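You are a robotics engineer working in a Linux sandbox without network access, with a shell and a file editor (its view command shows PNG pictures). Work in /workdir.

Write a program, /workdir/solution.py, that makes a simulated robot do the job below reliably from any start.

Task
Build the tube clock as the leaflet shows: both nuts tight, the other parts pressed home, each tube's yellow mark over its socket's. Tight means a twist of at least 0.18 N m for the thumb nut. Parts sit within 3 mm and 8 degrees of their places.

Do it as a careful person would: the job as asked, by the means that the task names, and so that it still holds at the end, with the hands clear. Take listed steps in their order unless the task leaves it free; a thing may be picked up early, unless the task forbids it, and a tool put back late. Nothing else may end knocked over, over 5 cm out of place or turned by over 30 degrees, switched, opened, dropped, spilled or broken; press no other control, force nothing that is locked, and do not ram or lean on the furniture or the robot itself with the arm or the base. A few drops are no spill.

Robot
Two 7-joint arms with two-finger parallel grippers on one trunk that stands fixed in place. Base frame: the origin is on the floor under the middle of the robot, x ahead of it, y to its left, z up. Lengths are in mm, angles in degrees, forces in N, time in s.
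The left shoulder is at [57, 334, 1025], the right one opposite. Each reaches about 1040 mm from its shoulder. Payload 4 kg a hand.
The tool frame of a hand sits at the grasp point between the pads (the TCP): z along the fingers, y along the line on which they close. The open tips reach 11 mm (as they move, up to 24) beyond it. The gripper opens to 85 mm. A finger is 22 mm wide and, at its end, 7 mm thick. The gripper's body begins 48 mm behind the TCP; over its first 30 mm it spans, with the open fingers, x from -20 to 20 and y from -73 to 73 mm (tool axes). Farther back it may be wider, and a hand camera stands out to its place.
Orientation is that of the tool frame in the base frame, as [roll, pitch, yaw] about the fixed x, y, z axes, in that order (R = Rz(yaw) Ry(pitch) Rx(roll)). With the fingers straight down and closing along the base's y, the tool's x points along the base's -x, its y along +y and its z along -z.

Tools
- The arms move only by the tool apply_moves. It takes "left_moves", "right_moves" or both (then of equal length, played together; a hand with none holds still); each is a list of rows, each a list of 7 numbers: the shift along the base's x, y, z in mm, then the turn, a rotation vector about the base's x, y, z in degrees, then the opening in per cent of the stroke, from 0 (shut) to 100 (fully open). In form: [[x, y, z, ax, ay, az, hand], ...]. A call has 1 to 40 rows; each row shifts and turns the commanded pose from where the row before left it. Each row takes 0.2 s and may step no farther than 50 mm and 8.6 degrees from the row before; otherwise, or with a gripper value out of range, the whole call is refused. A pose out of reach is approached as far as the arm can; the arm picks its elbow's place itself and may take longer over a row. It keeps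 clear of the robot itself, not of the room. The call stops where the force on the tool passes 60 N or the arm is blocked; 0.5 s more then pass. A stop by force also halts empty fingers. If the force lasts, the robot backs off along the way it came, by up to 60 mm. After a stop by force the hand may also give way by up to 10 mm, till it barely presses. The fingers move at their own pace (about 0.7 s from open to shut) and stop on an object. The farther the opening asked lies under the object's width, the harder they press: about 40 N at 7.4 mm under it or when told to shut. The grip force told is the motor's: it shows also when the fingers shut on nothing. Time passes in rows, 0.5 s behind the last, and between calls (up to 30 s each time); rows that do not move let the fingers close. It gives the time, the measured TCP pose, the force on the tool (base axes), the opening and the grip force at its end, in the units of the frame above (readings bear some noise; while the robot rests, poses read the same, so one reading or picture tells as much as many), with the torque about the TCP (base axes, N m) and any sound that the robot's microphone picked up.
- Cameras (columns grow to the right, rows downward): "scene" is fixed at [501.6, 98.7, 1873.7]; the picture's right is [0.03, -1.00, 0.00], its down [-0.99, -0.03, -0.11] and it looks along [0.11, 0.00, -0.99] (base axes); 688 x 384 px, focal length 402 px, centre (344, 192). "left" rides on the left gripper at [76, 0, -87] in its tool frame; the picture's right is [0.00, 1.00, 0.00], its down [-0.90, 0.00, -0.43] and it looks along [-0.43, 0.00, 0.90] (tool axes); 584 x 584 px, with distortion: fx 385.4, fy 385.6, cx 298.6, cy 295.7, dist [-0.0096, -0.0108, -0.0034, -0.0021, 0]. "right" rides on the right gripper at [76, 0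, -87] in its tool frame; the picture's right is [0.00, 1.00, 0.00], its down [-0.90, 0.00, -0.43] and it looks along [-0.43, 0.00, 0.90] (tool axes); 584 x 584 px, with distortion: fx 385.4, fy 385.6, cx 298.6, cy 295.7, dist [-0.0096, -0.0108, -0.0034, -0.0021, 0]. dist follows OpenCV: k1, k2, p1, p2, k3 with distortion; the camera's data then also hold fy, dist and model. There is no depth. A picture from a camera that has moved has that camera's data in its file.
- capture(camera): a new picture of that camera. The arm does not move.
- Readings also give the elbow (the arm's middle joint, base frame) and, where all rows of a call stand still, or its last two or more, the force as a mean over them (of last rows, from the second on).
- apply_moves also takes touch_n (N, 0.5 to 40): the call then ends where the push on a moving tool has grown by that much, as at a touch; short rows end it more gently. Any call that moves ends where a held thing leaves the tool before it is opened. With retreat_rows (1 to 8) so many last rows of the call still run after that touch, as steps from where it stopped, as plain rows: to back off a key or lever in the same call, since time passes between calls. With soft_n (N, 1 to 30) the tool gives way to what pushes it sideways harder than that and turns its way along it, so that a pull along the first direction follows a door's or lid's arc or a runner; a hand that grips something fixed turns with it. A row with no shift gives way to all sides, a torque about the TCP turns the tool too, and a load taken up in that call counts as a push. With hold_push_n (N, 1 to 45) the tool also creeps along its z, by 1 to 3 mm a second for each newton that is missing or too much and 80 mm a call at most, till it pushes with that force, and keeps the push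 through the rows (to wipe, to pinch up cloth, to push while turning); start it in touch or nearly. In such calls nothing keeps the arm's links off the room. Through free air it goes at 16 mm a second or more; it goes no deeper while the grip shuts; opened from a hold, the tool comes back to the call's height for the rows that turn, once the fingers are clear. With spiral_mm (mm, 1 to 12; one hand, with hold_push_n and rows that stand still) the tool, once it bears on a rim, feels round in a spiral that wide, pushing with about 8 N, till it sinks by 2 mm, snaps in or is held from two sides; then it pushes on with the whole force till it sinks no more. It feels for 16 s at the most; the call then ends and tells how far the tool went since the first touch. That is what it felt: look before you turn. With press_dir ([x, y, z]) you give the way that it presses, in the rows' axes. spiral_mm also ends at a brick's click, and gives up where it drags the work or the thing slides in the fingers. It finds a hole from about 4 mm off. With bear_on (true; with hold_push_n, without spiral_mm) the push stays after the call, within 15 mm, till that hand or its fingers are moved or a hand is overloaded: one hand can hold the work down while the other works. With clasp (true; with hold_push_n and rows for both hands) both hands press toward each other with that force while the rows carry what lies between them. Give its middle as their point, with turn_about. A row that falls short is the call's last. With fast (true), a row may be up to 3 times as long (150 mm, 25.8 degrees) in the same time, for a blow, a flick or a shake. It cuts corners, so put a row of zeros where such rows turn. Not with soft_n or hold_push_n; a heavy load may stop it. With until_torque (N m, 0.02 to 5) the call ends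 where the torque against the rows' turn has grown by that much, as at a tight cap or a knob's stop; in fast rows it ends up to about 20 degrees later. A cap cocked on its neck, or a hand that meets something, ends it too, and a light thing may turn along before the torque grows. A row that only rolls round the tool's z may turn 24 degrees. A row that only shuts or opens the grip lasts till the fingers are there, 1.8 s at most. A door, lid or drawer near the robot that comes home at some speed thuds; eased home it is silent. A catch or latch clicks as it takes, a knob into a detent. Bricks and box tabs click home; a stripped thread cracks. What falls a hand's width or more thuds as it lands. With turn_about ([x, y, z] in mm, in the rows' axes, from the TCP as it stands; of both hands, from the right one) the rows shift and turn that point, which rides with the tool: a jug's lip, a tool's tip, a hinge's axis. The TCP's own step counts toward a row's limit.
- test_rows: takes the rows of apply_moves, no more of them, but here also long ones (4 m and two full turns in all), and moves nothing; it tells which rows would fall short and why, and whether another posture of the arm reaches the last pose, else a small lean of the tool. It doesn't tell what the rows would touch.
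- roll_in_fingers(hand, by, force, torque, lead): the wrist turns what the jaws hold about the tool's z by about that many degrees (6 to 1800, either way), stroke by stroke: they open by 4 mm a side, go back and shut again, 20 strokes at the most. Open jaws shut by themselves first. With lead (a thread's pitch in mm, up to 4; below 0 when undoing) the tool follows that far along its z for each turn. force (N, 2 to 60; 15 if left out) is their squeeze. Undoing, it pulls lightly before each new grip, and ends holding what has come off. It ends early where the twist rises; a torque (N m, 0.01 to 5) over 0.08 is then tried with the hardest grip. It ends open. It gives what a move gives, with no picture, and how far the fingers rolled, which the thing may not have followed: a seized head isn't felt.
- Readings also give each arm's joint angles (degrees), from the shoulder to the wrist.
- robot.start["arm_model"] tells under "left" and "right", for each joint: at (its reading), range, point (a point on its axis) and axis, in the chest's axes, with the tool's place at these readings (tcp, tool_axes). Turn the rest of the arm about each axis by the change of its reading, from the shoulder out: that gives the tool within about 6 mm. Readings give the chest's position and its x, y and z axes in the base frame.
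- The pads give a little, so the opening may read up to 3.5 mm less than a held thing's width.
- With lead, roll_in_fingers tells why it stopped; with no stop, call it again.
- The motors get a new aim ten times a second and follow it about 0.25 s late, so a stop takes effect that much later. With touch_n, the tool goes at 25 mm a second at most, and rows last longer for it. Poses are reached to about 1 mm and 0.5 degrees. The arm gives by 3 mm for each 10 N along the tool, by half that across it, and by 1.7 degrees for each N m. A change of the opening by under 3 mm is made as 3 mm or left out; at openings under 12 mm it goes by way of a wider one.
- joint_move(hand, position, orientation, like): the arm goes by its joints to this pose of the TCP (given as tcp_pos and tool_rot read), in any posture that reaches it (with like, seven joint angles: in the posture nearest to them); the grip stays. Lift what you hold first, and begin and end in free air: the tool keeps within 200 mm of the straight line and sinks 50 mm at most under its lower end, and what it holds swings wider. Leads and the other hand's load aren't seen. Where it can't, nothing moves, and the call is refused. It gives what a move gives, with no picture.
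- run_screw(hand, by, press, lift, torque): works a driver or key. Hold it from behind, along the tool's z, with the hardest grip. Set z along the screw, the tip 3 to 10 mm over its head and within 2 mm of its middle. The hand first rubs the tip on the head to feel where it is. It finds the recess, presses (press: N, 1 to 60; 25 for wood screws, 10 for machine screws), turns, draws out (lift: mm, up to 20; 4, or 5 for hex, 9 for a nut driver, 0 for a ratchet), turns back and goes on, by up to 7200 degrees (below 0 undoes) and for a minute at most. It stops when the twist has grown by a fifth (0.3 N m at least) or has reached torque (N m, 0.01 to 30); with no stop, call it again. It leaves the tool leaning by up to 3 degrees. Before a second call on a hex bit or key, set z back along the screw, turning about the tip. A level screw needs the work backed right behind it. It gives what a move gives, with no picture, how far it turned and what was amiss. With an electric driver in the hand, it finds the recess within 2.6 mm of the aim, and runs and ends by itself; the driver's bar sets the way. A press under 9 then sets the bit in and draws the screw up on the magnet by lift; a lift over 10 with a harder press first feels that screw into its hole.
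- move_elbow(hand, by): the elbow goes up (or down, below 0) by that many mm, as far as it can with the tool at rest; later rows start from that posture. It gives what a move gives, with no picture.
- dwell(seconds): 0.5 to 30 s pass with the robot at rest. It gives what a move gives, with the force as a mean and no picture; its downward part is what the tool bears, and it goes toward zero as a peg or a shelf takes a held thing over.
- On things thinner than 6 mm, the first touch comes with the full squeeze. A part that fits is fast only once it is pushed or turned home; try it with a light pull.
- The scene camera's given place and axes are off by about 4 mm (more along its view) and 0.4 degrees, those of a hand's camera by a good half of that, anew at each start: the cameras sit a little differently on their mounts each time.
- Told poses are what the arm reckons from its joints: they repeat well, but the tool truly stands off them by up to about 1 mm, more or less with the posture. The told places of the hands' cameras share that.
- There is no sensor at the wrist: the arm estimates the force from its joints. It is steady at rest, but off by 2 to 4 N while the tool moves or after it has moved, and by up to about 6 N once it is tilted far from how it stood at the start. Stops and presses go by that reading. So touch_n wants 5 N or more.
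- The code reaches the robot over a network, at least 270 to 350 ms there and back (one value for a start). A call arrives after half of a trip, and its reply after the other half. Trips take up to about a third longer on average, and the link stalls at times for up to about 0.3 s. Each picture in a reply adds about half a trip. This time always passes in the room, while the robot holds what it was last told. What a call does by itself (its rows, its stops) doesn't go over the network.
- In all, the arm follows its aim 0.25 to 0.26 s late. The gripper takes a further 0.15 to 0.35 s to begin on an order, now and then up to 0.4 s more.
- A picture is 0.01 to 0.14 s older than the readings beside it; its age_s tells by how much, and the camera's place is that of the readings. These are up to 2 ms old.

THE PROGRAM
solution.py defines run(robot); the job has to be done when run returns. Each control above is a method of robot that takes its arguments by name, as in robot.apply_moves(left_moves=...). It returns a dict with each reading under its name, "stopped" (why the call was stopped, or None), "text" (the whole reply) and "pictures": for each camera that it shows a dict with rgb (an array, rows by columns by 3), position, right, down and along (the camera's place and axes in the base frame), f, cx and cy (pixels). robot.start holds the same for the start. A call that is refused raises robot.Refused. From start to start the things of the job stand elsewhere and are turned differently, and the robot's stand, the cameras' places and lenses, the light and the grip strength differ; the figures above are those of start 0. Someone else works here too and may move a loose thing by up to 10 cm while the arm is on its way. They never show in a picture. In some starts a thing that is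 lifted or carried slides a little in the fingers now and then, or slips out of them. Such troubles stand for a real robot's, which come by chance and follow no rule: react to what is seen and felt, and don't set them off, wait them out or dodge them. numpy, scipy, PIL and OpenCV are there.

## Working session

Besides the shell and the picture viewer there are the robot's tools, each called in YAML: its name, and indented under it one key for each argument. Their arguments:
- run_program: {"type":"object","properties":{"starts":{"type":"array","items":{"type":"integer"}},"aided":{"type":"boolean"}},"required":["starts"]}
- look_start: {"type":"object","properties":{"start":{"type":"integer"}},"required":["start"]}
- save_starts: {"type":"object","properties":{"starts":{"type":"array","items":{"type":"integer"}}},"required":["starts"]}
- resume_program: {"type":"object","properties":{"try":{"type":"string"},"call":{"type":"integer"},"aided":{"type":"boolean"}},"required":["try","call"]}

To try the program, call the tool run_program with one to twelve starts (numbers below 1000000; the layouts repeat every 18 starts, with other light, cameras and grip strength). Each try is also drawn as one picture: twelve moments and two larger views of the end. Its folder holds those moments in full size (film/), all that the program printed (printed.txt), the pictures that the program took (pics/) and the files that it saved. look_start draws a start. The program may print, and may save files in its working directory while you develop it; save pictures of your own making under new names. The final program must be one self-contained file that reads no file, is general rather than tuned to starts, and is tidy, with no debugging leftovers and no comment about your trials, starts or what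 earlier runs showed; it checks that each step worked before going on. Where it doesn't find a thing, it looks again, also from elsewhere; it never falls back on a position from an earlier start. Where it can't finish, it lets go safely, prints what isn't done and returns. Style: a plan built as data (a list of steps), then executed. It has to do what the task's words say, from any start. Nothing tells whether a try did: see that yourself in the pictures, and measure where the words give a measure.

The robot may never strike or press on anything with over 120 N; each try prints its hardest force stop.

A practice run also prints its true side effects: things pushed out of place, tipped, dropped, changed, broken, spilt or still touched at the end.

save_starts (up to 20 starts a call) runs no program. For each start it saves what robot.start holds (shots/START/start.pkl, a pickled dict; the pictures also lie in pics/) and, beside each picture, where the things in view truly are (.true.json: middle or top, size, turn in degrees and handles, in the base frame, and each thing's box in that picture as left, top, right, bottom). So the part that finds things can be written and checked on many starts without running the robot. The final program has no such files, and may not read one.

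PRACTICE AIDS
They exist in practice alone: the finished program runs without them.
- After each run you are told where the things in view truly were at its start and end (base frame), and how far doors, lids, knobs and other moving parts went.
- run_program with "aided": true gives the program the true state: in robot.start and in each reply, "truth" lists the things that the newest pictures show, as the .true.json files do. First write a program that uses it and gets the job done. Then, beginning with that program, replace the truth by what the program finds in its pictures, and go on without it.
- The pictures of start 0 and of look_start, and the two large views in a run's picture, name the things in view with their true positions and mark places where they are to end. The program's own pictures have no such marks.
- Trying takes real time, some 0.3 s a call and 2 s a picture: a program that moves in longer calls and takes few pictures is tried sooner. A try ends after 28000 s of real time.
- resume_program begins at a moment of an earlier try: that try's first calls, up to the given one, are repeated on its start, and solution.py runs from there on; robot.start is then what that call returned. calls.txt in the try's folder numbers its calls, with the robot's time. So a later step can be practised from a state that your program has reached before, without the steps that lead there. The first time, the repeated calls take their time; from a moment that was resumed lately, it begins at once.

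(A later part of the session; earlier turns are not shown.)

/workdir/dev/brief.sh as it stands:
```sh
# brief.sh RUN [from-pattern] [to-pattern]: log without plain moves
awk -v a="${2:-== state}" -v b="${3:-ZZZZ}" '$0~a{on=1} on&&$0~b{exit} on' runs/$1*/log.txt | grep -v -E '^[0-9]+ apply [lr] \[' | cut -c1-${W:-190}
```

View /workdir/pics/a.png

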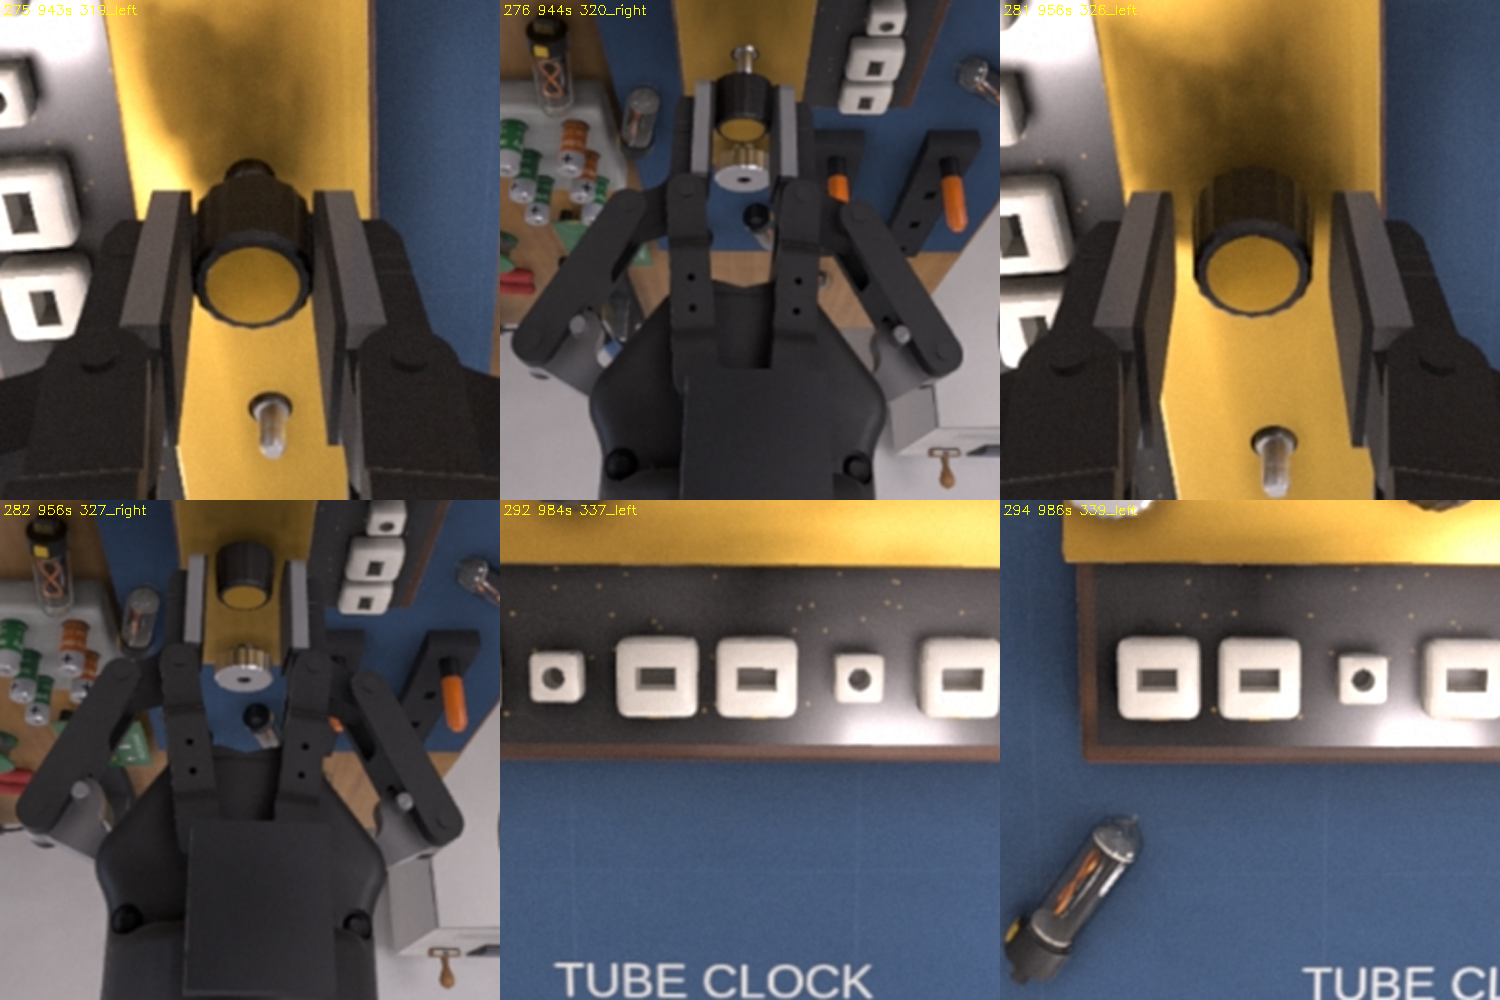

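```bash
cd /workdir; grep -h -A6 "hold_push_n=32" runs/031_start68/log.txt | grep -v "^--\|base\|watch\|confirm" | cut -c1-150 | head -70; grep -h -B3 -A8 "hold_push_n=38" runs/0[23]*/log.txt | cut -c1-170 | head -60
```

```text
56 apply l hold_push_n=32 press_dir=[0, 0, -1] [689.0, 63.1, 820.1] F [-9.2, 6.4, 24.6] M [-0.03, 0.41, -0.04] w 24.0 22 J [12, 42, -13, 74, -107] t 1
    > heard: snap
  # pushed -0.4
57 apply l [688.9, 63.2, 820.0] F [0.1, 1.1, -1.0] w 31.7 0 J [12, 43, -13, 74, -107] t 130
58 apply l [689.0, 63.3, 825.1] F [2.0, -2.0, -2.2] w 31.2 0 J [12, 42, -13, 76, -107] t 132
83 apply r hold_push_n=32 press_dir=[0, 0, -1] [689.0, 1.3, 819.9] F [-9.4, -4.3, 26.0] M [0.03, 0.21, -0.01] w 28.1 22 J [18, 27, -17, 84, -113] t 18
    > heard: snap
  # pushed -0.3
84 apply r [688.9, 1.2, 819.8] F [-0.8, 0.5, 0.2] w 35.5 0 J [18, 27, -17, 83, -113] t 186
85 apply r [688.7, 1.0, 823.0] F [-0.7, 0.4, -1.7] w 35.5 0 J [18, 25, -17, 85, -114] t 187
109 apply r hold_push_n=32 press_dir=[0, 0, -1] [689.0, -63.8, 819.7] F [-11.9, -6.9, 27.6] M [0.23, 0.15, -0.05] w 19.9 22 J [-18, 41, 16, 75, 61] t 
    > heard: snap
  # pushed 0.5
110 apply r [689.0, -63.8, 819.6] F [-0.8, -1.5, 1.3] w 27.1 0 J [-18, 41, 16, 75, 61] t 238
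111 apply r [688.9, -63.8, 827.5] F [-1.6, -1.2, -2.5] w 27.6 0 J [-18, 40, 16, 77, 61] t 239
222 apply r hold_push_n=32 press_dir=[0, 0, -1] [686.9, 30.4, 850.4] F [-9.6, -5.4, 23.7] M [0.11, 0.08, 0.19] w 21.6 22 J [2, 38, 1, 72, -21] t 818
    > heard: snap
  # pushed -2.1
223 apply r [687.4, 30.0, 850.1] F [-2.2, -0.4, 0.1] w 27.6 0 J [2, 38, 1, 72, -21] t 820
224 apply r [686.0, 29.9, 855.9] F [-2.3, -1.1, -2.2] w 27.6 0 J [2, 36, 1, 74, -21] t 822
248 apply r hold_push_n=32 press_dir=[0, 0, -1] [688.6, -30.8, 849.1] F [-7.0, -3.7, 25.1] M [-0.14, 0.48, 0.2] w 22.1 22 J [-20, 32, 18, 82, 74] t 87
    > heard: snap
  # pushed -1.6
249 apply r [689.4, -31.1, 848.9] F [-0.8, -0.4, 0.0] w 28.1 0 J [-20, 31, 18, 83, 74] t 873
250 apply r [688.0, -30.6, 855.4] F [0.6, -0.4, -2.4] w 28.1 0 J [-20, 31, 18, 84, 74] t 875
275 apply l hold_push_n=32 press_dir=[0, 0, -1] [631.8, 42.5, 839.3] F [-7.4, 5.5, 28.2] M [0.28, 0.7, -0.07] w 10.8 22 J [-29, 54, 26, 72, 75] t 929
    > heard: snap
  # pushed 0.6
276 apply l [631.9, 42.6, 839.3] F [2.8, -0.1, -0.2] w 18.0 0 J [-29, 55, 26, 72, 75] t 932
277 apply l [632.1, 42.7, 858.9] F [1.4, -0.1, -2.0] w 18.0 0 J [-29, 52, 25, 75, 76] t 934
301 apply l hold_push_n=32 press_dir=[0, 0, -1] [631.7, -45.4, 839.4] F [-7.5, 4.8, 27.7] M [0.41, 0.52, -0.03] w 10.8 22 J [-24, 37, 22, 80, 68] t 98
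    > heard: snap
  # pushed 0.5
302 apply l [631.6, -45.3, 839.4] F [1.8, -1.4, 0.6] w 18.0 0 J [-24, 38, 22, 80, 68] t 983
303 apply l [631.1, -45.0, 859.6] F [2.8, -1.0, 0.0] w 18.0 0 J [-24, 36, 22, 82, 69] t 985
341 apply r hold_push_n=32 press_dir=[0, 0, -1] [630.1, 103.0, 845.2] F [-8.1, -9.5, 24.3] M [0.15, 0.26, 0.18] w 18.5 22 J [-19, 36, 25, 76, 119] t 1
    > heard: snap
  # pushed -3.1
342 apply r [630.3, 102.8, 843.9] F [0.6, -2.5, -0.6] w 24.5 0 J [-19, 37, 25, 75, 119] t 1074
343 apply r [628.9, 103.1, 872.6] F [-1.6, -0.5, -4.1] w 24.5 0 J [-20, 33, 24, 80, 120] t 1076
382 apply r hold_push_n=32 press_dir=[0, 0, -1] [632.7, 70.4, 854.6] F [-9.0, -7.9, 25.6] M [0.18, 0.35, 0.12] w 18.5 22 J [3, 41, -11, 74, 69] t 1170
    > heard: snap
  # pushed -0.7
383 apply r [633.0, 70.5, 854.4] F [-1.1, -0.9, -1.1] w 24.5 0 J [2, 41, -10, 74, 69] t 1172
384 apply r [632.5, 70.4, 871.1] F [-0.2, -1.5, -2.7] w 24.5 0 J [2, 39, -10, 77, 68] t 1174
434 apply r hold_push_n=32 press_dir=[0, 0, -1] [632.1, 13.6, 855.2] F [-10.1, -6.2, 27.2] M [0.03, 0.35, 0.18] w 18.7 22 J [16, 45, -13, 77, 87] t 13
    > heard: snap
  # pushed 0.5
435 apply r [632.0, 13.3, 855.1] F [-0.6, -0.1, -0.4] w 24.5 0 J [15, 46, -13, 76, 87] t 1308
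436 apply r [632.9, 12.9, 872.1] F [0.1, 0.1, -2.2] w 24.5 0 J [15, 44, -13, 78, 87] t 1310
489 apply l hold_push_n=32 press_dir=[0, 0, -1] [632.9, -14.2, 857.5] F [-6.6, 4.0, 27.8] M [0.38, 0.17, -0.13] w 18.7 22 J [-66, 42, 60, 89, 65] t 14
    > heard: snap
  # pushed 0.9
490 apply l [632.5, -14.1, 857.5] F [0.2, -1.6, 1.5] w 24.7 0 J [-66, 43, 59, 88, 65] t 1427
491 apply l [632.9, -13.4, 872.6] F [1.9, -2.5, 1.3] w 24.7 0 J [-65, 40, 58, 91, 66] t 1429
543 apply l hold_push_n=32 press_dir=[0, 0, -1] [632.0, -72.4, 850.6] F [-7.0, 3.5, 25.1] M [0.6, 0.19, -0.06] w 18.7 22 J [-65, 37, 54, 84, 52] t 154
    > heard: snap
  # pushed -2.0
544 apply l [632.7, -73.3, 850.5] F [0.2, -1.7, 1.0] w 25.7 0 J [-64, 37, 54, 84, 52] t 1546
545 apply l [631.5, -72.2, 874.0] F [1.0, 0.6, -1.4] w 25.7 0 J [-64, 34, 53, 87, 53] t 1548
603 apply r hold_push_n=32 press_dir=[0, 0, -1] [632.4, -103.0, 852.8] F [-8.4, -3.0, 23.0] M [-0.22, 0.35, 0.1] w 18.7 21 J [15, 63, -12, 66, 109] t 
    > heard: snap
  # pushed -3.4
604 apply r [632.3, -103.2, 851.7] F [0.0, 1.0, 1.1] w 25.7 0 J [14, 64, -12, 66, 109] t 1686
605 apply r [631.7, -102.9, 875.1] F [-1.3, -0.3, -1.3] w 25.7 0 J [14, 62, -11, 69, 108] t 1687
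257 apply r [702.7, 80.6, 882.7] F [0.6, -0.8, -1.2] w 0.0 20 J [-14, 31, 11, 72, 10] t 1271
258 apply r touch_n=7 [702.5, 81.1, 870.4] F [-1.5, -0.3, 0.5] M [0.1, -0.23, -0.08] w 0.0 15 J [-14, 32, 11, 70, 10] t 1276
    > stopped in row 20 (right hand): TOUCH
259 apply r hold_push_n=38 press_dir=[0, 0, -1] [702.3, 81.1, 869.0] F [-9.6, -5.0, 24.3] M [-0.31, 0.14, -0.11] w 0.0 15 J [-14, 34, 11, 69, 10] t 1277
    > heard: snap
260 apply r [702.3, 81.0, 871.3] F [-0.8, 1.8, 0.5] w 0.0 20 J [-14, 32, 10, 70, 10] t 1279
261 apply r [702.3, 81.1, 871.4] F [-0.8, 1.8, 0.5] w 40.2 0 J [-14, 32, 10, 70, 10] t 1280
262 apply r [697.1, 39.1, 914.8] F [-0.4, -1.2, -0.9] w 84.6 0 J [-8, 48, -16, 62, -66] t 1284
  post True az 105 dip 47 far 201
  base 263 [-0.2  0.4 -0.   0. ] 0.9 [676.1  49.9 762.1] []
  # confirm [ 0.2 -0.4  0.7 -0.9 -0.2  0.1] 0.92 True
== state 263 look real 2793
--
336 apply r [689.2, 18.2, 883.7] F [0.9, -1.0, -1.2] w 0.0 18 J [-11, 33, 6, 78, 30] t 1072
337 apply r touch_n=7 [688.9, 17.8, 869.2] F [0.9, -0.1, -0.1] M [0.0, 0.17, 0.32] w 0.0 13 J [-11, 35, 7, 76, 30] t 1077
    > stopped in row 21 (right hand): TOUCH
338 apply r hold_push_n=38 press_dir=[0, 0, -1] [689.1, 17.1, 867.4] F [-8.0, -7.5, 25.8] M [-0.25, 0.57, 0.31] w 0.0 13 J [-11, 36, 7, 75, 30] t 1079
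    > heard: snap
339 apply r [689.3, 18.5, 870.1] F [0.4, 0.0, -2.2] w 0.0 18 J [-11, 34, 6, 77, 30] t 1081
340 apply r [689.0, 18.5, 869.7] F [0.1, 0.0, -2.9] w 40.0 0 J [-11, 34, 6, 77, 30] t 1082
341 apply r [684.4, -23.6, 915.1] F [2.6, -0.3, -2.1] w 84.8 0 J [-2, 60, -25, 59, -55] t 1086
  post True az 105 dip 47 far 201
  base 342 [-0.2  0.5 -0.3 -0. ] 0.93 [663.1  49.5 762. ] []
  # confirm [ 0.  -0.1  0.2 -1.2  0.3  0. ] 0.96 True
== state 342 lamp 1 real 2916
--
324 apply r [704.9, 79.3, 883.5] F [-0.8, 0.4, -2.0] w 0.0 19 J [5, 30, 0, 73, -18] t 1002
325 apply r touch_n=7 [704.9, 79.1, 870.5] F [0.6, -2.5, 0.3] M [0.48, 0.11, 0.11] w 0.0 20 J [5, 32, 0, 71, -19] t 1007
    > stopped in row 20 (right hand): TOUCH
326 apply r hold_push_n=38 press_dir=[0, 0, -1] [704.9, 79.2, 868.8] F [-8.9, -8.0, 23.1] M [0.13, 0.44, 0.09] w 0.0 15 J [5, 33, 0, 69, -19] t 1009
    > heard: snap
327 apply r [705.1, 79.5, 870.4] F [-0.9, -0.6, -0.8] w 0.0 20 J [5, 31, 0, 71, -19] t 1010
328 apply r [704.9, 79.3, 870.4] F [-1.0, -0.4, -0.9] w 40.2 0 J [5, 31, 0, 71, -19] t 1012
329 apply r [703.9, 25.5, 907.7] F [-0.8, -0.5, -1.4] w 85.0 0 J [-16, 54, -27, 57, -12] t 1014
  post True az 120 dip 47 far 201
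  base 330 [-0.2  0.2  0.  -0. ] 0.89 [678.   48.4 762.1] []
  # confirm [ 0.5 -0.6  1.  -0.6 -0.6 -0. ] 0.83 True
== state 330 knob 2 real 2806
--
357 apply r [703.5, 17.2, 884.3] F [0.1, 1.0, 0.5] w 0.0 20 J [-3, 28, 3, 80, 1] t 1063
358 apply r touch_n=7 [703.4, 17.1, 869.4] F [-0.7, 0.0, 0.8] M [0.01, -0.02, -0.01] w 0.0 20 J [-3, 30, 3, 78, 1] t 1068
    > stopped in row 21 (right hand): TOUCH
359 apply r hold_push_n=38 press_dir=[0, 0, -1] [703.5, 16.9, 868.1] F [-11.4, -6.1, 25.9] M [-0.2, 0.45, 0.01] w 0.0 15 J [-3, 31, 2, 77, 1] t 1070
    > heard: snap
360 apply r [703.7, 16.9, 869.3] F [0.7, 0.1, -1.1] w 0.0 20 J [-3, 31, 2, 77, 1] t 1071
361 apply r [703.2, 16.9, 870.4] F [0.8, -0.2, -0.8] w 40.2 0 J [-3, 31, 2, 77, 1] t 1073
362 apply r [698.9, -23.4, 916.3] F [0.6, -0.6, 2.5] w 84.6 0 J [-2, 56, -25, 61, -56] t 1076
  post True az 105 dip 47 far 201
  base 363 [-0.   0.6  0.1 -0.1] 0.91 [678.1  48.6 762.3] []
  # confirm [ 0.4 -0.5  0.8 -0.6 -0.6 -0.1] 0.85 True
== state 363 lamp 1 real 2924
--
345 apply r [709.0, 80.5, 883.5] F [1.5, 0.2, 2.9] w 0.0 19 J [-1, 30, 2, 71, -3] t 1030
346 apply r touch_n=7 [709.0, 79.6, 870.2] F [2.4, 1.0, 2.5] M [-0.45, 0.57, 0.03] w 0.0 14 J [-1, 33, 2, 69, -3] t 1036
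    > stopped in row 21 (right hand): TOUCH
347 apply r hold_push_n=38 press_dir=[0, 0, -1] [709.0, 79.8, 868.6] F [-6.5, -5.5, 25.2] M [-0.57, 0.76, 0.13] w 0.0 14 J [-1, 33, 2, 68, -4] t 1037
    > heard: snap
348 apply r [709.1, 79.7, 872.0] F [1.5, 0.2, 0.5] w 0.0 19 J [-1, 32, 2, 69, -4] t 1040
349 apply r [708.9, 80.1, 870.7] F [2.0, 1.3, 1.9] w 40.0 0 J [-1, 32, 2, 69, -3] t 1042
350 apply r [708.4, 27.5, 906.7] F [1.8, -0.3, 1.1] w 85.3 0 J [-17, 52, -25, 58, -14] t 1045
```

```bash
cd /workdir; python3 dev/caps.py 032_start77 1715 1790 5 300; cp pics/a.png pics/b.png; python3 dev/caps.py 032_start77 1925 2060 5 300; awk '$2>1925 && $2<1990' runs/032_start77/calls.txt | tr '\n' ';'
```

```text
338 338
652 1715.1 709_right.png [633.3, 108.1, 959.9]
653 1715.9 710_left.png [479.3, 208.6, 906.2]
657 1732.9 714_left.png [816.1, 205.0, 986.2]
659 1736.1 716_left.png [848.1, 173.8, 984.2]
668 1758.3 725_left.png [805.6, 151.2, 1009.0]
670 1760.9 727_left.png [803.6, 239.1, 1010.2]
672 1767.7 729_left.png [795.2, 474.0, 980.9]
674 1773.2 731_left.png [786.4, 448.0, 976.2]
676 1777.9 733_left.png [766.0, 500.0, 980.4]
338 338
743 1928.1 802_left.png [804.6, 149.6, 1009.5]
745 1930.7 804_left.png [804.9, 238.7, 1010.1]
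747 1938.1 806_left.png [809.8, 210.5, 980.5]
749 1942.3 808_left.png [831.2, 148.4, 962.4]
759 1966.5 818_left.png [806.5, 151.9, 1010.1]
761 1969.2 820_left.png [804.6, 238.2, 1007.9]
763 1978.7 822_left.png [820.8, 171.2, 992.1]
765 1982.6 825_left.png [846.9, 194.3, 934.5]
767 1986.9 827_left.png [803.7, 148.7, 1010.1]
769 1988.8 829_left.png [804.1, 239.2, 1010.2]
775 2006.9 835_left.png [805.2, 149.0, 1010.8]
777 2009.5 837_left.png [804.8, 237.4, 1009.4]
782 2023.3 842_left.png [805.7, 151.1, 1010.3]
784 2025.4 844_left.png [805.9, 239.4, 1009.8]
786 2032.5 846_left.png [805.2, 150.0, 1010.3]
788 2034.5 848_left.png [804.6, 239.5, 1009.8]
794 2050.7 854_left.png [805.0, 148.3, 1010.9]
796 2052.9 856_left.png [804.0, 239.0, 1010.1]
742 1927.7 s apply_moves;743 1928.1 s capture;744 1930.3 s apply_moves;745 1930.7 s capture;746 1937.8 s apply_moves;747 1938.1 s capture;748 1942.0 s apply_moves;749 1942.3 s capture;750 1945.2 s apply_moves;751 1949.9 s apply_moves;752 1951.5 s apply_moves;753 1953.1 s apply_moves;754 1956.6 s apply_moves;755 1957.7 s apply_moves;756 1958.7 s apply_moves;757 1962.2 s apply_moves;758 1966.2 s apply_moves;759 1966.5 s capture;760 1968.9 s apply_moves;761 1969.2 s capture;762 1978.4 s apply_moves;763 1978.7 s capture;764 1982.3 s apply_moves;765 1982.6 s capture;766 1986.5 s apply_moves;767 1986.9 s capture;768 1988.5 s apply_moves;769 1988.8 s capture;
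```

View /workdir/pics/a.png

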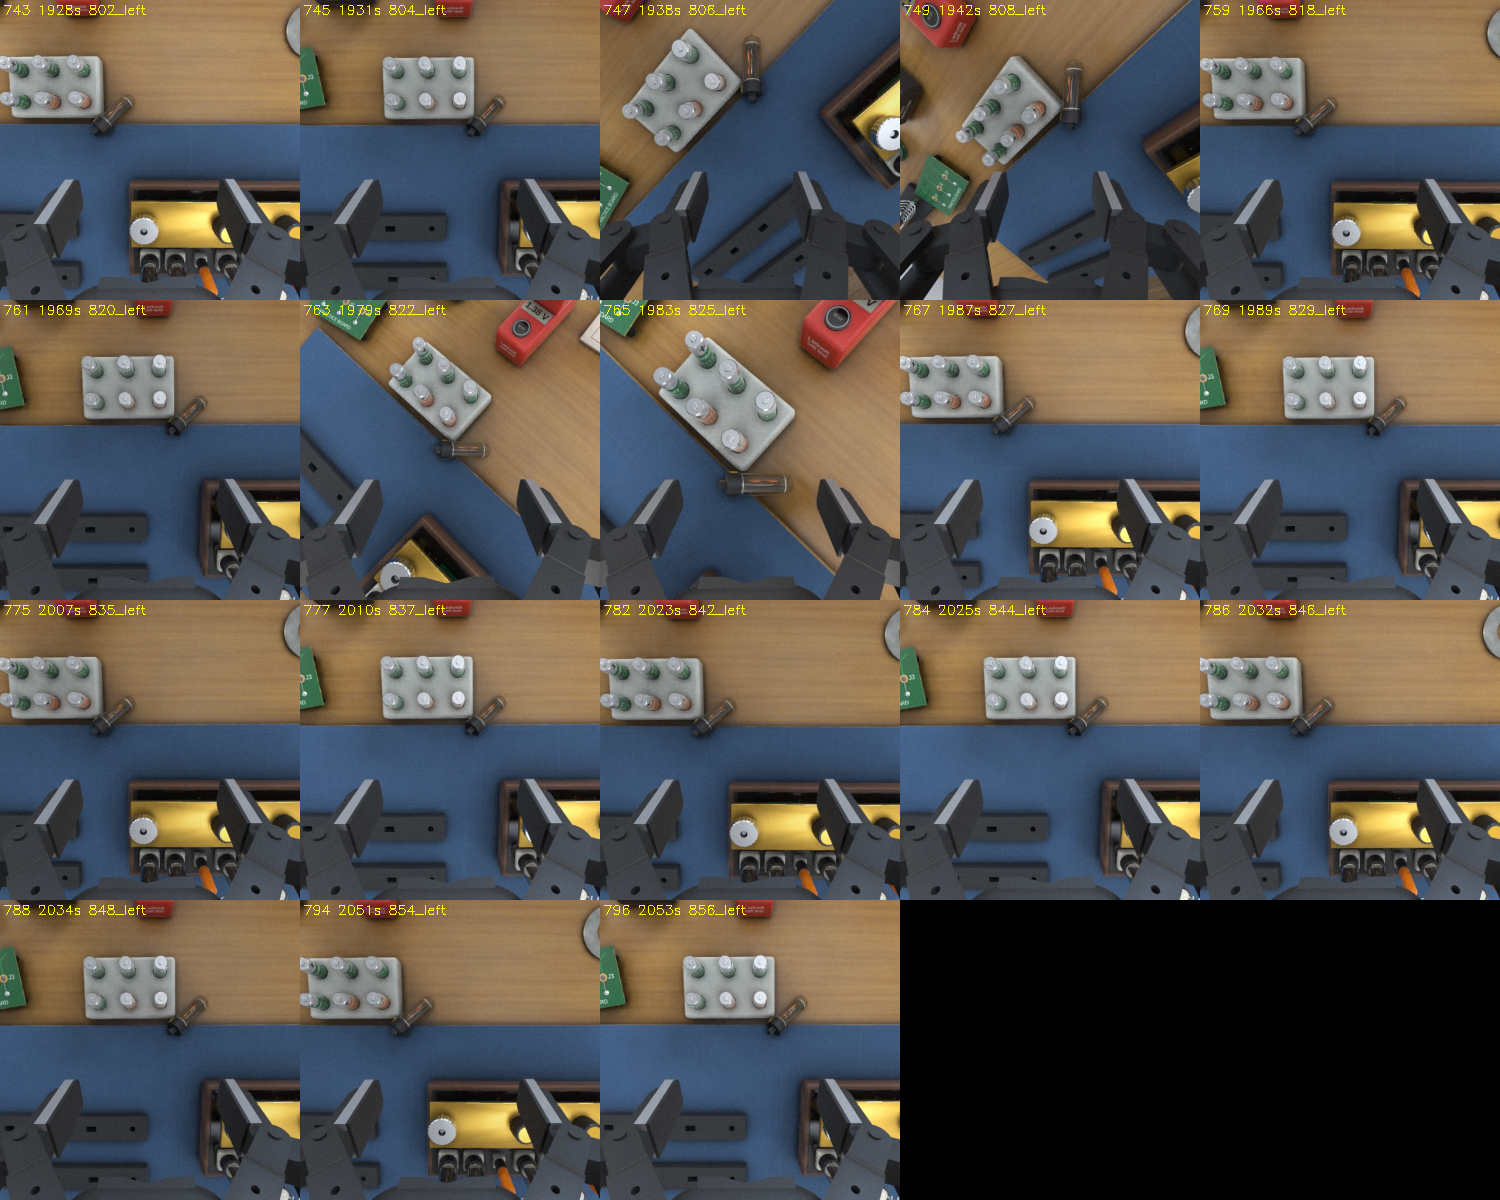

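```bash
cd /workdir; bash dev/brief.sh 031_start59 "state.*tube 6" "ZZZ" | cut -c1-180 | head -40; sed -n 30,200p dev/lib.py
```

```text
== state 737 tube 6 real 4294
  pick 22.4 left tilt 21 w 20.2 gape 16.0 flaw 0.0 0s
  locate 739 tube 8 [ 2.1 -2.  -1.1  5.5  5.5  4.2] 0.65 err [ 1.1  0.3 -1.3] tilt 109/107 yaw -19.0/45 0s
  pick 22.3 left tilt 13 w 20.2 gape 16.0 flaw 0.0 0s
  locate 741 tube 8 [ 0.1  0.3  0.8  5.7  0.6 -3.2] 0.95 err [-0.2  0.4 -3. ] tilt 109/111 yaw -19.0/41 0s
  pick 22.6 left tilt 9 w 20.2 gape 16.0 flaw 0.0 0s
743 apply l touch_n=8 [805.4, 215.0, 794.7] F [-0.4, 0.5, 6.5] M [0.2, -0.51, 0.14] w 36.8 1 J [2, 25, -7, 74, 39] t 1957
  grasp [746] [ 0.7 -0.1  0.3 -0.1  0.1  0.1] 0.37 err [ 1.2  3.8 -0.8] tilt 108/111 yaw -3.0/41 0s
  move pass
  grasp [750, 751] [ 0.6  0.1 -0.5 43.5 -0.4 26.6] 0.45 err [ 2.5  1.1 -1.6] tilt 76/82 yaw 24.0/16 1s
  move pass
  grasp [757, 758] [ 0.1  0.2 -0.2  0.1  0.4 -0.1] 0.42 err [ 2.2  1.5 -1.9] tilt 76/82 yaw 24.0/18 1s
760 apply r touch_n=8 [574.5, -75.6, 915.4] F [-1.3, 0.5, 0.3] M [-0.12, 0.08, -0.36] w 34.5 0 J [-11, 78, -66, 86, -53] t 1993
  grasp [764, 765] [  2.5  -0.4   1.1  -0.3   5.3 -13.5] 0.62 err [-0.4  0.8  1.4] tilt 78/77 yaw 27.0/31 1s
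  move seat
  post True az -30 dip 32 far 438
  base 770 [-1.  -0.7  0.1  0.1] 0.61 [684.6  48.6 762.1] []
  watch 771 [-0.4  1.2  0.1 -0.2  0.  -0.2]
  grasp [770, 771] [ 0.4 -0.1 -0.9  0.5 -0.3  2.7] 0.81 err [-0.6 -0.5  0.7] tilt 1/0 yaw -94.0/-93 1s
772 apply r touch_n=10 [652.8, -51.6, 873.3] F [-0.6, 0.6, 1.7] M [-0.12, -0.11, 0.03] w 18.9 32 J [-11, 48, 15, 76, 76] t 2025
  base 773 [-0.2  0.1  0.  -0.1] 0.53 [684.4  48.7 762.2] []
  watch 774 [-0.7  1.7 -0.3 -0.2 -0.  -0.2]
  grasp [773, 774] [-0.2 -0.4 -0.   0.5 -0.3  1.3] 0.74 err [-0.9  0.   0.8] tilt 1/0 yaw -92.0/-91 1s
775 apply r touch_n=10 [652.2, -51.7, 868.2] F [-2.0, 0.8, -0.3] M [-0.14, -0.23, -0.01] w 18.9 31 J [-12, 49, 15, 75, 77] t 2030
  base 776 [-0.  -0.2 -0.  -0. ] 0.55 [684.3  48.5 762.1] []
  watch 777 [-0.5  1.5  0.1 -0.2  0.  -0.2]
  grasp [776, 777] [ 0.   0.1 -0.2 -0.1 -0.1 -0.3] 0.74 err [-0.8 -0.3  0.9] tilt 1/0 yaw -91.0/-90 1s
778 apply r touch_n=7 [652.3, -51.4, 857.3] F [-0.2, 0.6, 2.7] M [0.01, -0.27, 0.03] w 18.9 32 J [-11, 50, 15, 74, 76] t 2037
    > stopped in row 16 (right hand): TOUCH
  # touch [ 0.5 -0.2  1.5 -0.6 -0.   0.1]
779 apply r hold_push_n=32 press_dir=[0, 0, -1] [652.5, -51.7, 855.5] F [-8.9, -4.4, 27.6] M [-0.21, 0.41, 0.08] w 18.9 32 J [-11, 50, 15, 74, 76] t 2038
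    > heard: snap
  # pushed -0.3
  base 782 [0.1 0.  0.1 0. ] 0.53 [684.5  48.5 762.2] []
  watch 783 [ 0.1  1.5  0.2 -0.2  0.1 -0.3]
  # confirm [-0.2  0.1 -0.1  0.7  0.4 -0.1] 0.74 -0.0 39.0 True
== end [] real 4531
            c=(lo+hi)//2; h=max(hi-lo)//2; lo=c-h; hi=c+h; s=size/(2*h)
    else: lo,hi=np.array(box[:2]),np.array(box[2:])
    M=np.array([[s,0,-lo[0]*s],[0,s,-lo[1]*s]],float)
    im=cv2.warpAffine(v.rgb,M,tuple(np.rint((hi-lo)*s).astype(int)),flags=cv2.INTER_CUBIC)[:,:,::-1]
    im=(255*(im/255.)**gamma).astype(np.uint8)
    for q in (P-lo)*s: 
        x,y=int(round(q[0])),int(round(q[1]))
        if 0<=x<im.shape[1] and 0<=y<im.shape[0]: im[y,x]=(255,0,255)
    return im[::-1,::-1].copy()
def tile(ims,cols,name='/workdir/pics/a.png'):
    H=max(i.shape[0] for i in ims);W=max(i.shape[1] for i in ims);n=(len(ims)+cols-1)//cols
    M=np.zeros((n*H,min(cols,len(ims))*W,3),np.uint8)
    for k,i in enumerate(ims): M[k//cols*H:k//cols*H+i.shape[0],k%cols*W:k%cols*W+i.shape[1]]=i
    cv2.imwrite(name,M)
from scipy.spatial import cKDTree
def anchor(sh,pts):
    """each outline point as a mix of two corners"""
    a,b=sh.edges[:,0],sh.edges[:,1]; d=b-a; L=(d*d).sum(1)
    t=np.clip(np.einsum('nek,ek->ne',pts[:,None]-a,d)/L,0,1)
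    e=np.linalg.norm(a+t[...,None]*d-pts[:,None],axis=2).argmin(1)
    # corner indices within the owning solid
    own=np.concatenate([[k]*len(s.edges) for k,s in enumerate(sh.solids)]).astype(int); off=np.r_[0,np.cumsum([len(s.points) for s in sh.solids])]
    ia=np.array([off[own[k]]+np.linalg.norm(sh.solids[own[k]].points-a[k],axis=1).argmin() for k in e],int)
    ib=np.array([off[own[k]]+np.linalg.norm(sh.solids[own[k]].points-b[k],axis=1).argmin() for k in e],int)
    return ia,ib,t[np.arange(len(pts)),e][:,None]
def paramfit(build,par,free,obs,poses,pose_sig,view_sig=(.3,.3,.3,.05,.05,.05),reaches=(6,4,3,2,2,2),sp=1.5,verbose=True):
    """obs: list of (view, pose index). poses: list of 4x4. pose_sig: 6 sigmas (step prior)"""
    par=dict(par); poses=list(poses); nf=len(free); dv=np.zeros((len(obs),6)); T0=[v.T.copy() for v,_ in obs]; P0=list(poses)
    for reach in reaches:
        sh=build(par); D=[(build({**par,k:par[k]+0.01}).corners-sh.corners)/0.01 for k in free]
        N=nf+6*len(poses)+6*len(obs); H=np.zeros((N,N)); g=np.zeros(N); rs=[]
        for n,(v,pi) in enumerate(obs):
            T=poses[pi]; p,al=sh.outline(put(inv(T),v.eye),sp)
            W,uv,nr,w=edge_matches(v,put(T,p),al@T[:3,:3].T,reach)
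            if len(W)<5: continue
            ia,ib,t=anchor(sh,put(inv(T),W)); u0=v.pixel(W)
            G=np.stack([((v.pixel(W+0.01*e)-u0)*nr).sum(1)/0.01 for e in np.eye(3)],1)
            r=((uv-u0)*nr).sum(1); w=w/(1+(r/(0.25*reach))**2)**2/0.5**2/4; rs.append(r[w>0.1])
            J=np.zeros((len(W),N))
            for k,d in enumerate(D): J[:,k]=(G*((d[ia]*(1-t)+d[ib]*t)@T[:3,:3].T)).sum(1)
            o=nf+6*pi; J[:,o:o+3]=G; J[:,o+3:o+6]=np.radians(np.cross(W-T[:3,3],G))
            o=nf+6*len(poses)+6*n; J[:,o:o+3]=-G; J[:,o+3:o+6]=-np.radians(np.cross(W-v.eye,G))
            H+=J.T@(J*w[:,None]); g+=J.T@(w*r)
        sig=np.r_[np.full(nf,2.),np.tile(pose_sig,len(poses)),np.tile(view_sig,len(obs))]
        x0=np.r_[np.zeros(nf),np.concatenate([gap(a,b) for a,b in zip(P0,poses)]),dv.ravel()]
        C=np.linalg.inv(H+np.diag(sig**-2.)); x=C@(g-x0/sig**2)
        for k,name in enumerate(free): par[name]+=x[k]
        poses=[nudged(T,x[nf+6*i:nf+6*i+6]) for i,T in enumerate(poses)]
        dv+=x[nf+6*len(poses):].reshape(-1,6)
        for (v,_),T,d in zip(obs,T0,dv): v.T=nudged(T,d)
    if verbose:
        print('med',np.median(np.abs(np.concatenate(rs))).round(3),' '.join('%s=%.2f(%.2f)'%(k,par[k],np.sqrt(C[i,i])) for i,k in enumerate(free)))
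        for a,b in zip(P0,poses): print('  pose moved',gap(a,b))
    return par,poses
def loadrun(R):
    V={}
    for pre in 'LR':
        fs=sorted(glob.glob(f'{R}/{pre}[0-9]*.pkl')); pics=[pickle.load(open(f,'rb'))['pic'] for f in fs]
        if not fs: continue
        X,met=find_mount(pics,85.1); print(pre,gap(MOUNT,X),round(met,2))
        for f,p in zip(fs,pics):
            v=View(p); v.T=v.told@inv(MOUNT)@X; v.free[340:,:190]=0; v.free[340:,410:]=0; v.free[530:]=0; V[f[-7:-4]]=v
    return V
class Stub:
    def __init__(s,start): s.start=start
def survey_run(n):
    R=glob.glob(f'/workdir/runs/0[01][019]_start{n}')[0]
    rb=Stub(pickle.load(open(R+'/start.pkl','rb'))); arms={h:Arm(rb,h) for h in ('left','right')}
    P=[pickle.load(open(f,'rb')) for f in sorted(glob.glob(R+'/c*.pkl'))]
    S,C=[],[]
    for h,a in arms.items():
        ps=[p for p in P if p['hand']==h]; k=8 if h=='left' else 6
        f=f'{R}/mount_{h}.npy'
        if not os.path.exists(f): np.save(f,find_mount([p['pic'] for p in ps[:k]],85.1))
        a.mount=np.load(f); recast(a,[p['pic'] for p in ps[:k]])
        for i,p in enumerate(ps): (S if i<k else C).append((a,p))
    return arms,S,C,pickle.load(open(R+'/truth.pk','rb'))
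def crop(v,c,half=22,size=220,gamma=.7,items=()):
    uv=v.pixel(np.array(c,float)); h=half*v.K[0,0]/np.linalg.norm(np.array(c)-v.eye); s=size/(2*h); lo=uv-h
    im=cv2.warpAffine(v.rgb,np.array([[s,0,-lo[0]*s],[0,s,-lo[1]*s]]),(size,size),flags=cv2.INTER_CUBIC)[:,:,::-1]
    im=(255*(im/255.)**gamma).astype(np.uint8)
    for sh,T in items:
        p,_=sh.outline(put(inv(T),v.eye),1.0)
        for q in np.rint((v.pixel(put(T,p))-lo)*s).astype(int):
            if 0<=q[0]<size and 0<=q[1]<size: im[q[1],q[0]]=(255,0,255)
    return im
def load_world(n):
    d,base,cl,loose=pickle.load(open(f'/tmp/world{n}.pk','rb')); w=World(); w.bench=Bench.__new__(Bench); w.bench.misled=[]; w.bench.__dict__.update(d); w.bench.mat=Solid(d['mat'],'mat')
    w.base,(w.clutter,w.posts),w.loose=Thing('base',base),cl,[Thing(*t) for t in loose]; return w
def run_views(R,ns=None,state=None):
    """views of a run, with the mounts of its state file"""
    R=glob.glob('/workdir/runs/'+R+('' if R[-1]=='/' else '*'))[0]; st=pickle.load(open(state or sorted(glob.glob(R+'/s[0-9]*.pk'))[0],'rb')); arms={}
    for d in st['arms']:
        a=Arm.__new__(Arm); a.__dict__.update(d); arms[a.name]=a
        if 'cast' not in d: recast(a,[p['pic'] for p in (pickle.load(open(f,'rb')) for f in sorted(glob.glob(R+'/c[0-9]*.pkl'))[:14]) if p['hand']==a.name])
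    V={}
    for n in ns or [int(f[-7:-4]) for f in sorted(glob.glob(R+'/c[0-9]*.pkl'))]:
        p=pickle.load(open(R+'/c%03d.pkl'%n,'rb')); a=arms[p['hand']]; a.width=p['w']; V[n]=a.view(p['pic']); V[n].truth=p['truth']; V[n].hand=p['hand']; V[n].width=p['w']
    return V
def notes(R):
    out=[]; R=glob.glob('/workdir/runs/'+R)[0]
    with open(R+'/notes.pk','rb') as f:
        while True:
            try: out.append(pickle.load(f))
            except EOFError: return out
def label(im,t): cv2.putText(im,str(t),(3,13),0,0.45,(0,255,255)); return im
def recast(a,pics):
    a.cast=np.ones(3); a.width=85.1
    a.cast=np.median([colour_gain(a.view(p).bench,np.ones(3),((0.7,0.17,0.2),(0.5,0.1,0.12),(0.35,0.08,0.1))) for p in pics],0)
def restore(st,robot=None):
    job=Job.__new__(Job); job.arms=[]; w=job.world=World(); w.__dict__.update(st['world'])
    for d in st['arms']:
        a=Arm(Stub(st['start']),d['name']); a.__dict__.update({k:v for k,v in d.items() if k not in('limits','berth')}); a.robot=robot; a.part=a.part and Thing(*a.part); job.arms.append(a)
    job.arms[0].partner,job.arms[1].partner=job.arms[::-1]
    w.bench=Bench.__new__(Bench); w.bench.misled=[]; w.bench.__dict__.update(st['bench']); w.bench.mat=Solid(st['bench']['mat'],'mat')
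    w.bumps=[(Shape([Solid(p,'black') for p in ps]),T) for ps,T in st.get('bumps',[])]
    w.loose=[Thing(*t) for t in st['loose']]; w.seated={s:st['seated'][s.name] for s in PLAN if s.name in st['seated']}; w.base=Thing('base',st.get('base',w.base)); w.rebuild(); w.posts=w.bench.ground if w.posts is None else w.posts
    job.fast={s for s in PLAN if s.name in st.get('fast',st['seated'])}
    return job
def job_of(R,n): return restore(pickle.load(open(glob.glob('/workdir/runs/'+R)[0]+'/s%03d.pk'%n,'rb')))
```

```bash
cd /workdir; python3 dev/caps.py 032_start74 1555 1660 5 300; awk '$2>1555 && $2<1660' runs/032_start74/calls.txt | sed 's/apply_moves/m/;s/capture/C/;s/ s / /' | tr '\n' ';'
```

```text
269 269
549 1567.4 602_left.png [765.2, 370.8, 975.3]
551 1570.5 604_left.png [797.3, 340.8, 921.2]
561 1590.2 615_left.png [713.0, 396.7, 1010.6]
563 1593.0 617_left.png [713.0, 483.6, 1009.0]
565 1600.7 619_left.png [770.1, 371.0, 970.3]
567 1604.0 621_left.png [799.6, 342.5, 921.9]
578 1623.2 632_left.png [710.8, 395.8, 1011.1]
580 1625.9 634_left.png [712.7, 483.1, 1009.6]
582 1633.2 636_left.png [709.4, 459.8, 997.1]
584 1637.0 638_left.png [737.8, 437.6, 957.8]
586 1642.4 640_left.png [802.0, 351.5, 920.0]
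588 1648.1 642_left.png [736.5, 437.2, 961.6]
590 1653.5 644_left.png [802.0, 344.8, 922.4]
592 1658.5 646_left.png [736.6, 438.1, 956.5]
547 1562.2 m;548 1567.0 m;549 1567.4 C;550 1570.1 m;551 1570.5 C;552 1572.6 m;553 1574.7 m;554 1576.4 m;555 1578.1 m;556 1580.0 m;557 1581.1 m;558 1582.3 m;559 1586.6 m;560 1589.8 m;561 1590.2 C;562 1592.6 m;563 1593.0 C;564 1600.2 m;565 1600.7 C;566 1603.6 m;567 1604.0 C;568 1606.2 m;569 1608.1 m;570 1609.5 m;571 1611.0 m;572 1612.7 m;573 1613.8 m;574 1615.0 m;575 1618.5 m;576 1619.6 m;577 1622.7 m;578 1623.2 C;579 1625.5 m;580 1625.9 C;581 1632.8 m;582 1633.2 C;583 1636.6 m;584 1637.0 C;585 1642.0 m;586 1642.4 C;587 1647.7 m;588 1648.1 C;589 1653.0 m;590 1653.5 C;591 1658.0 m;592 1658.5 C;
```

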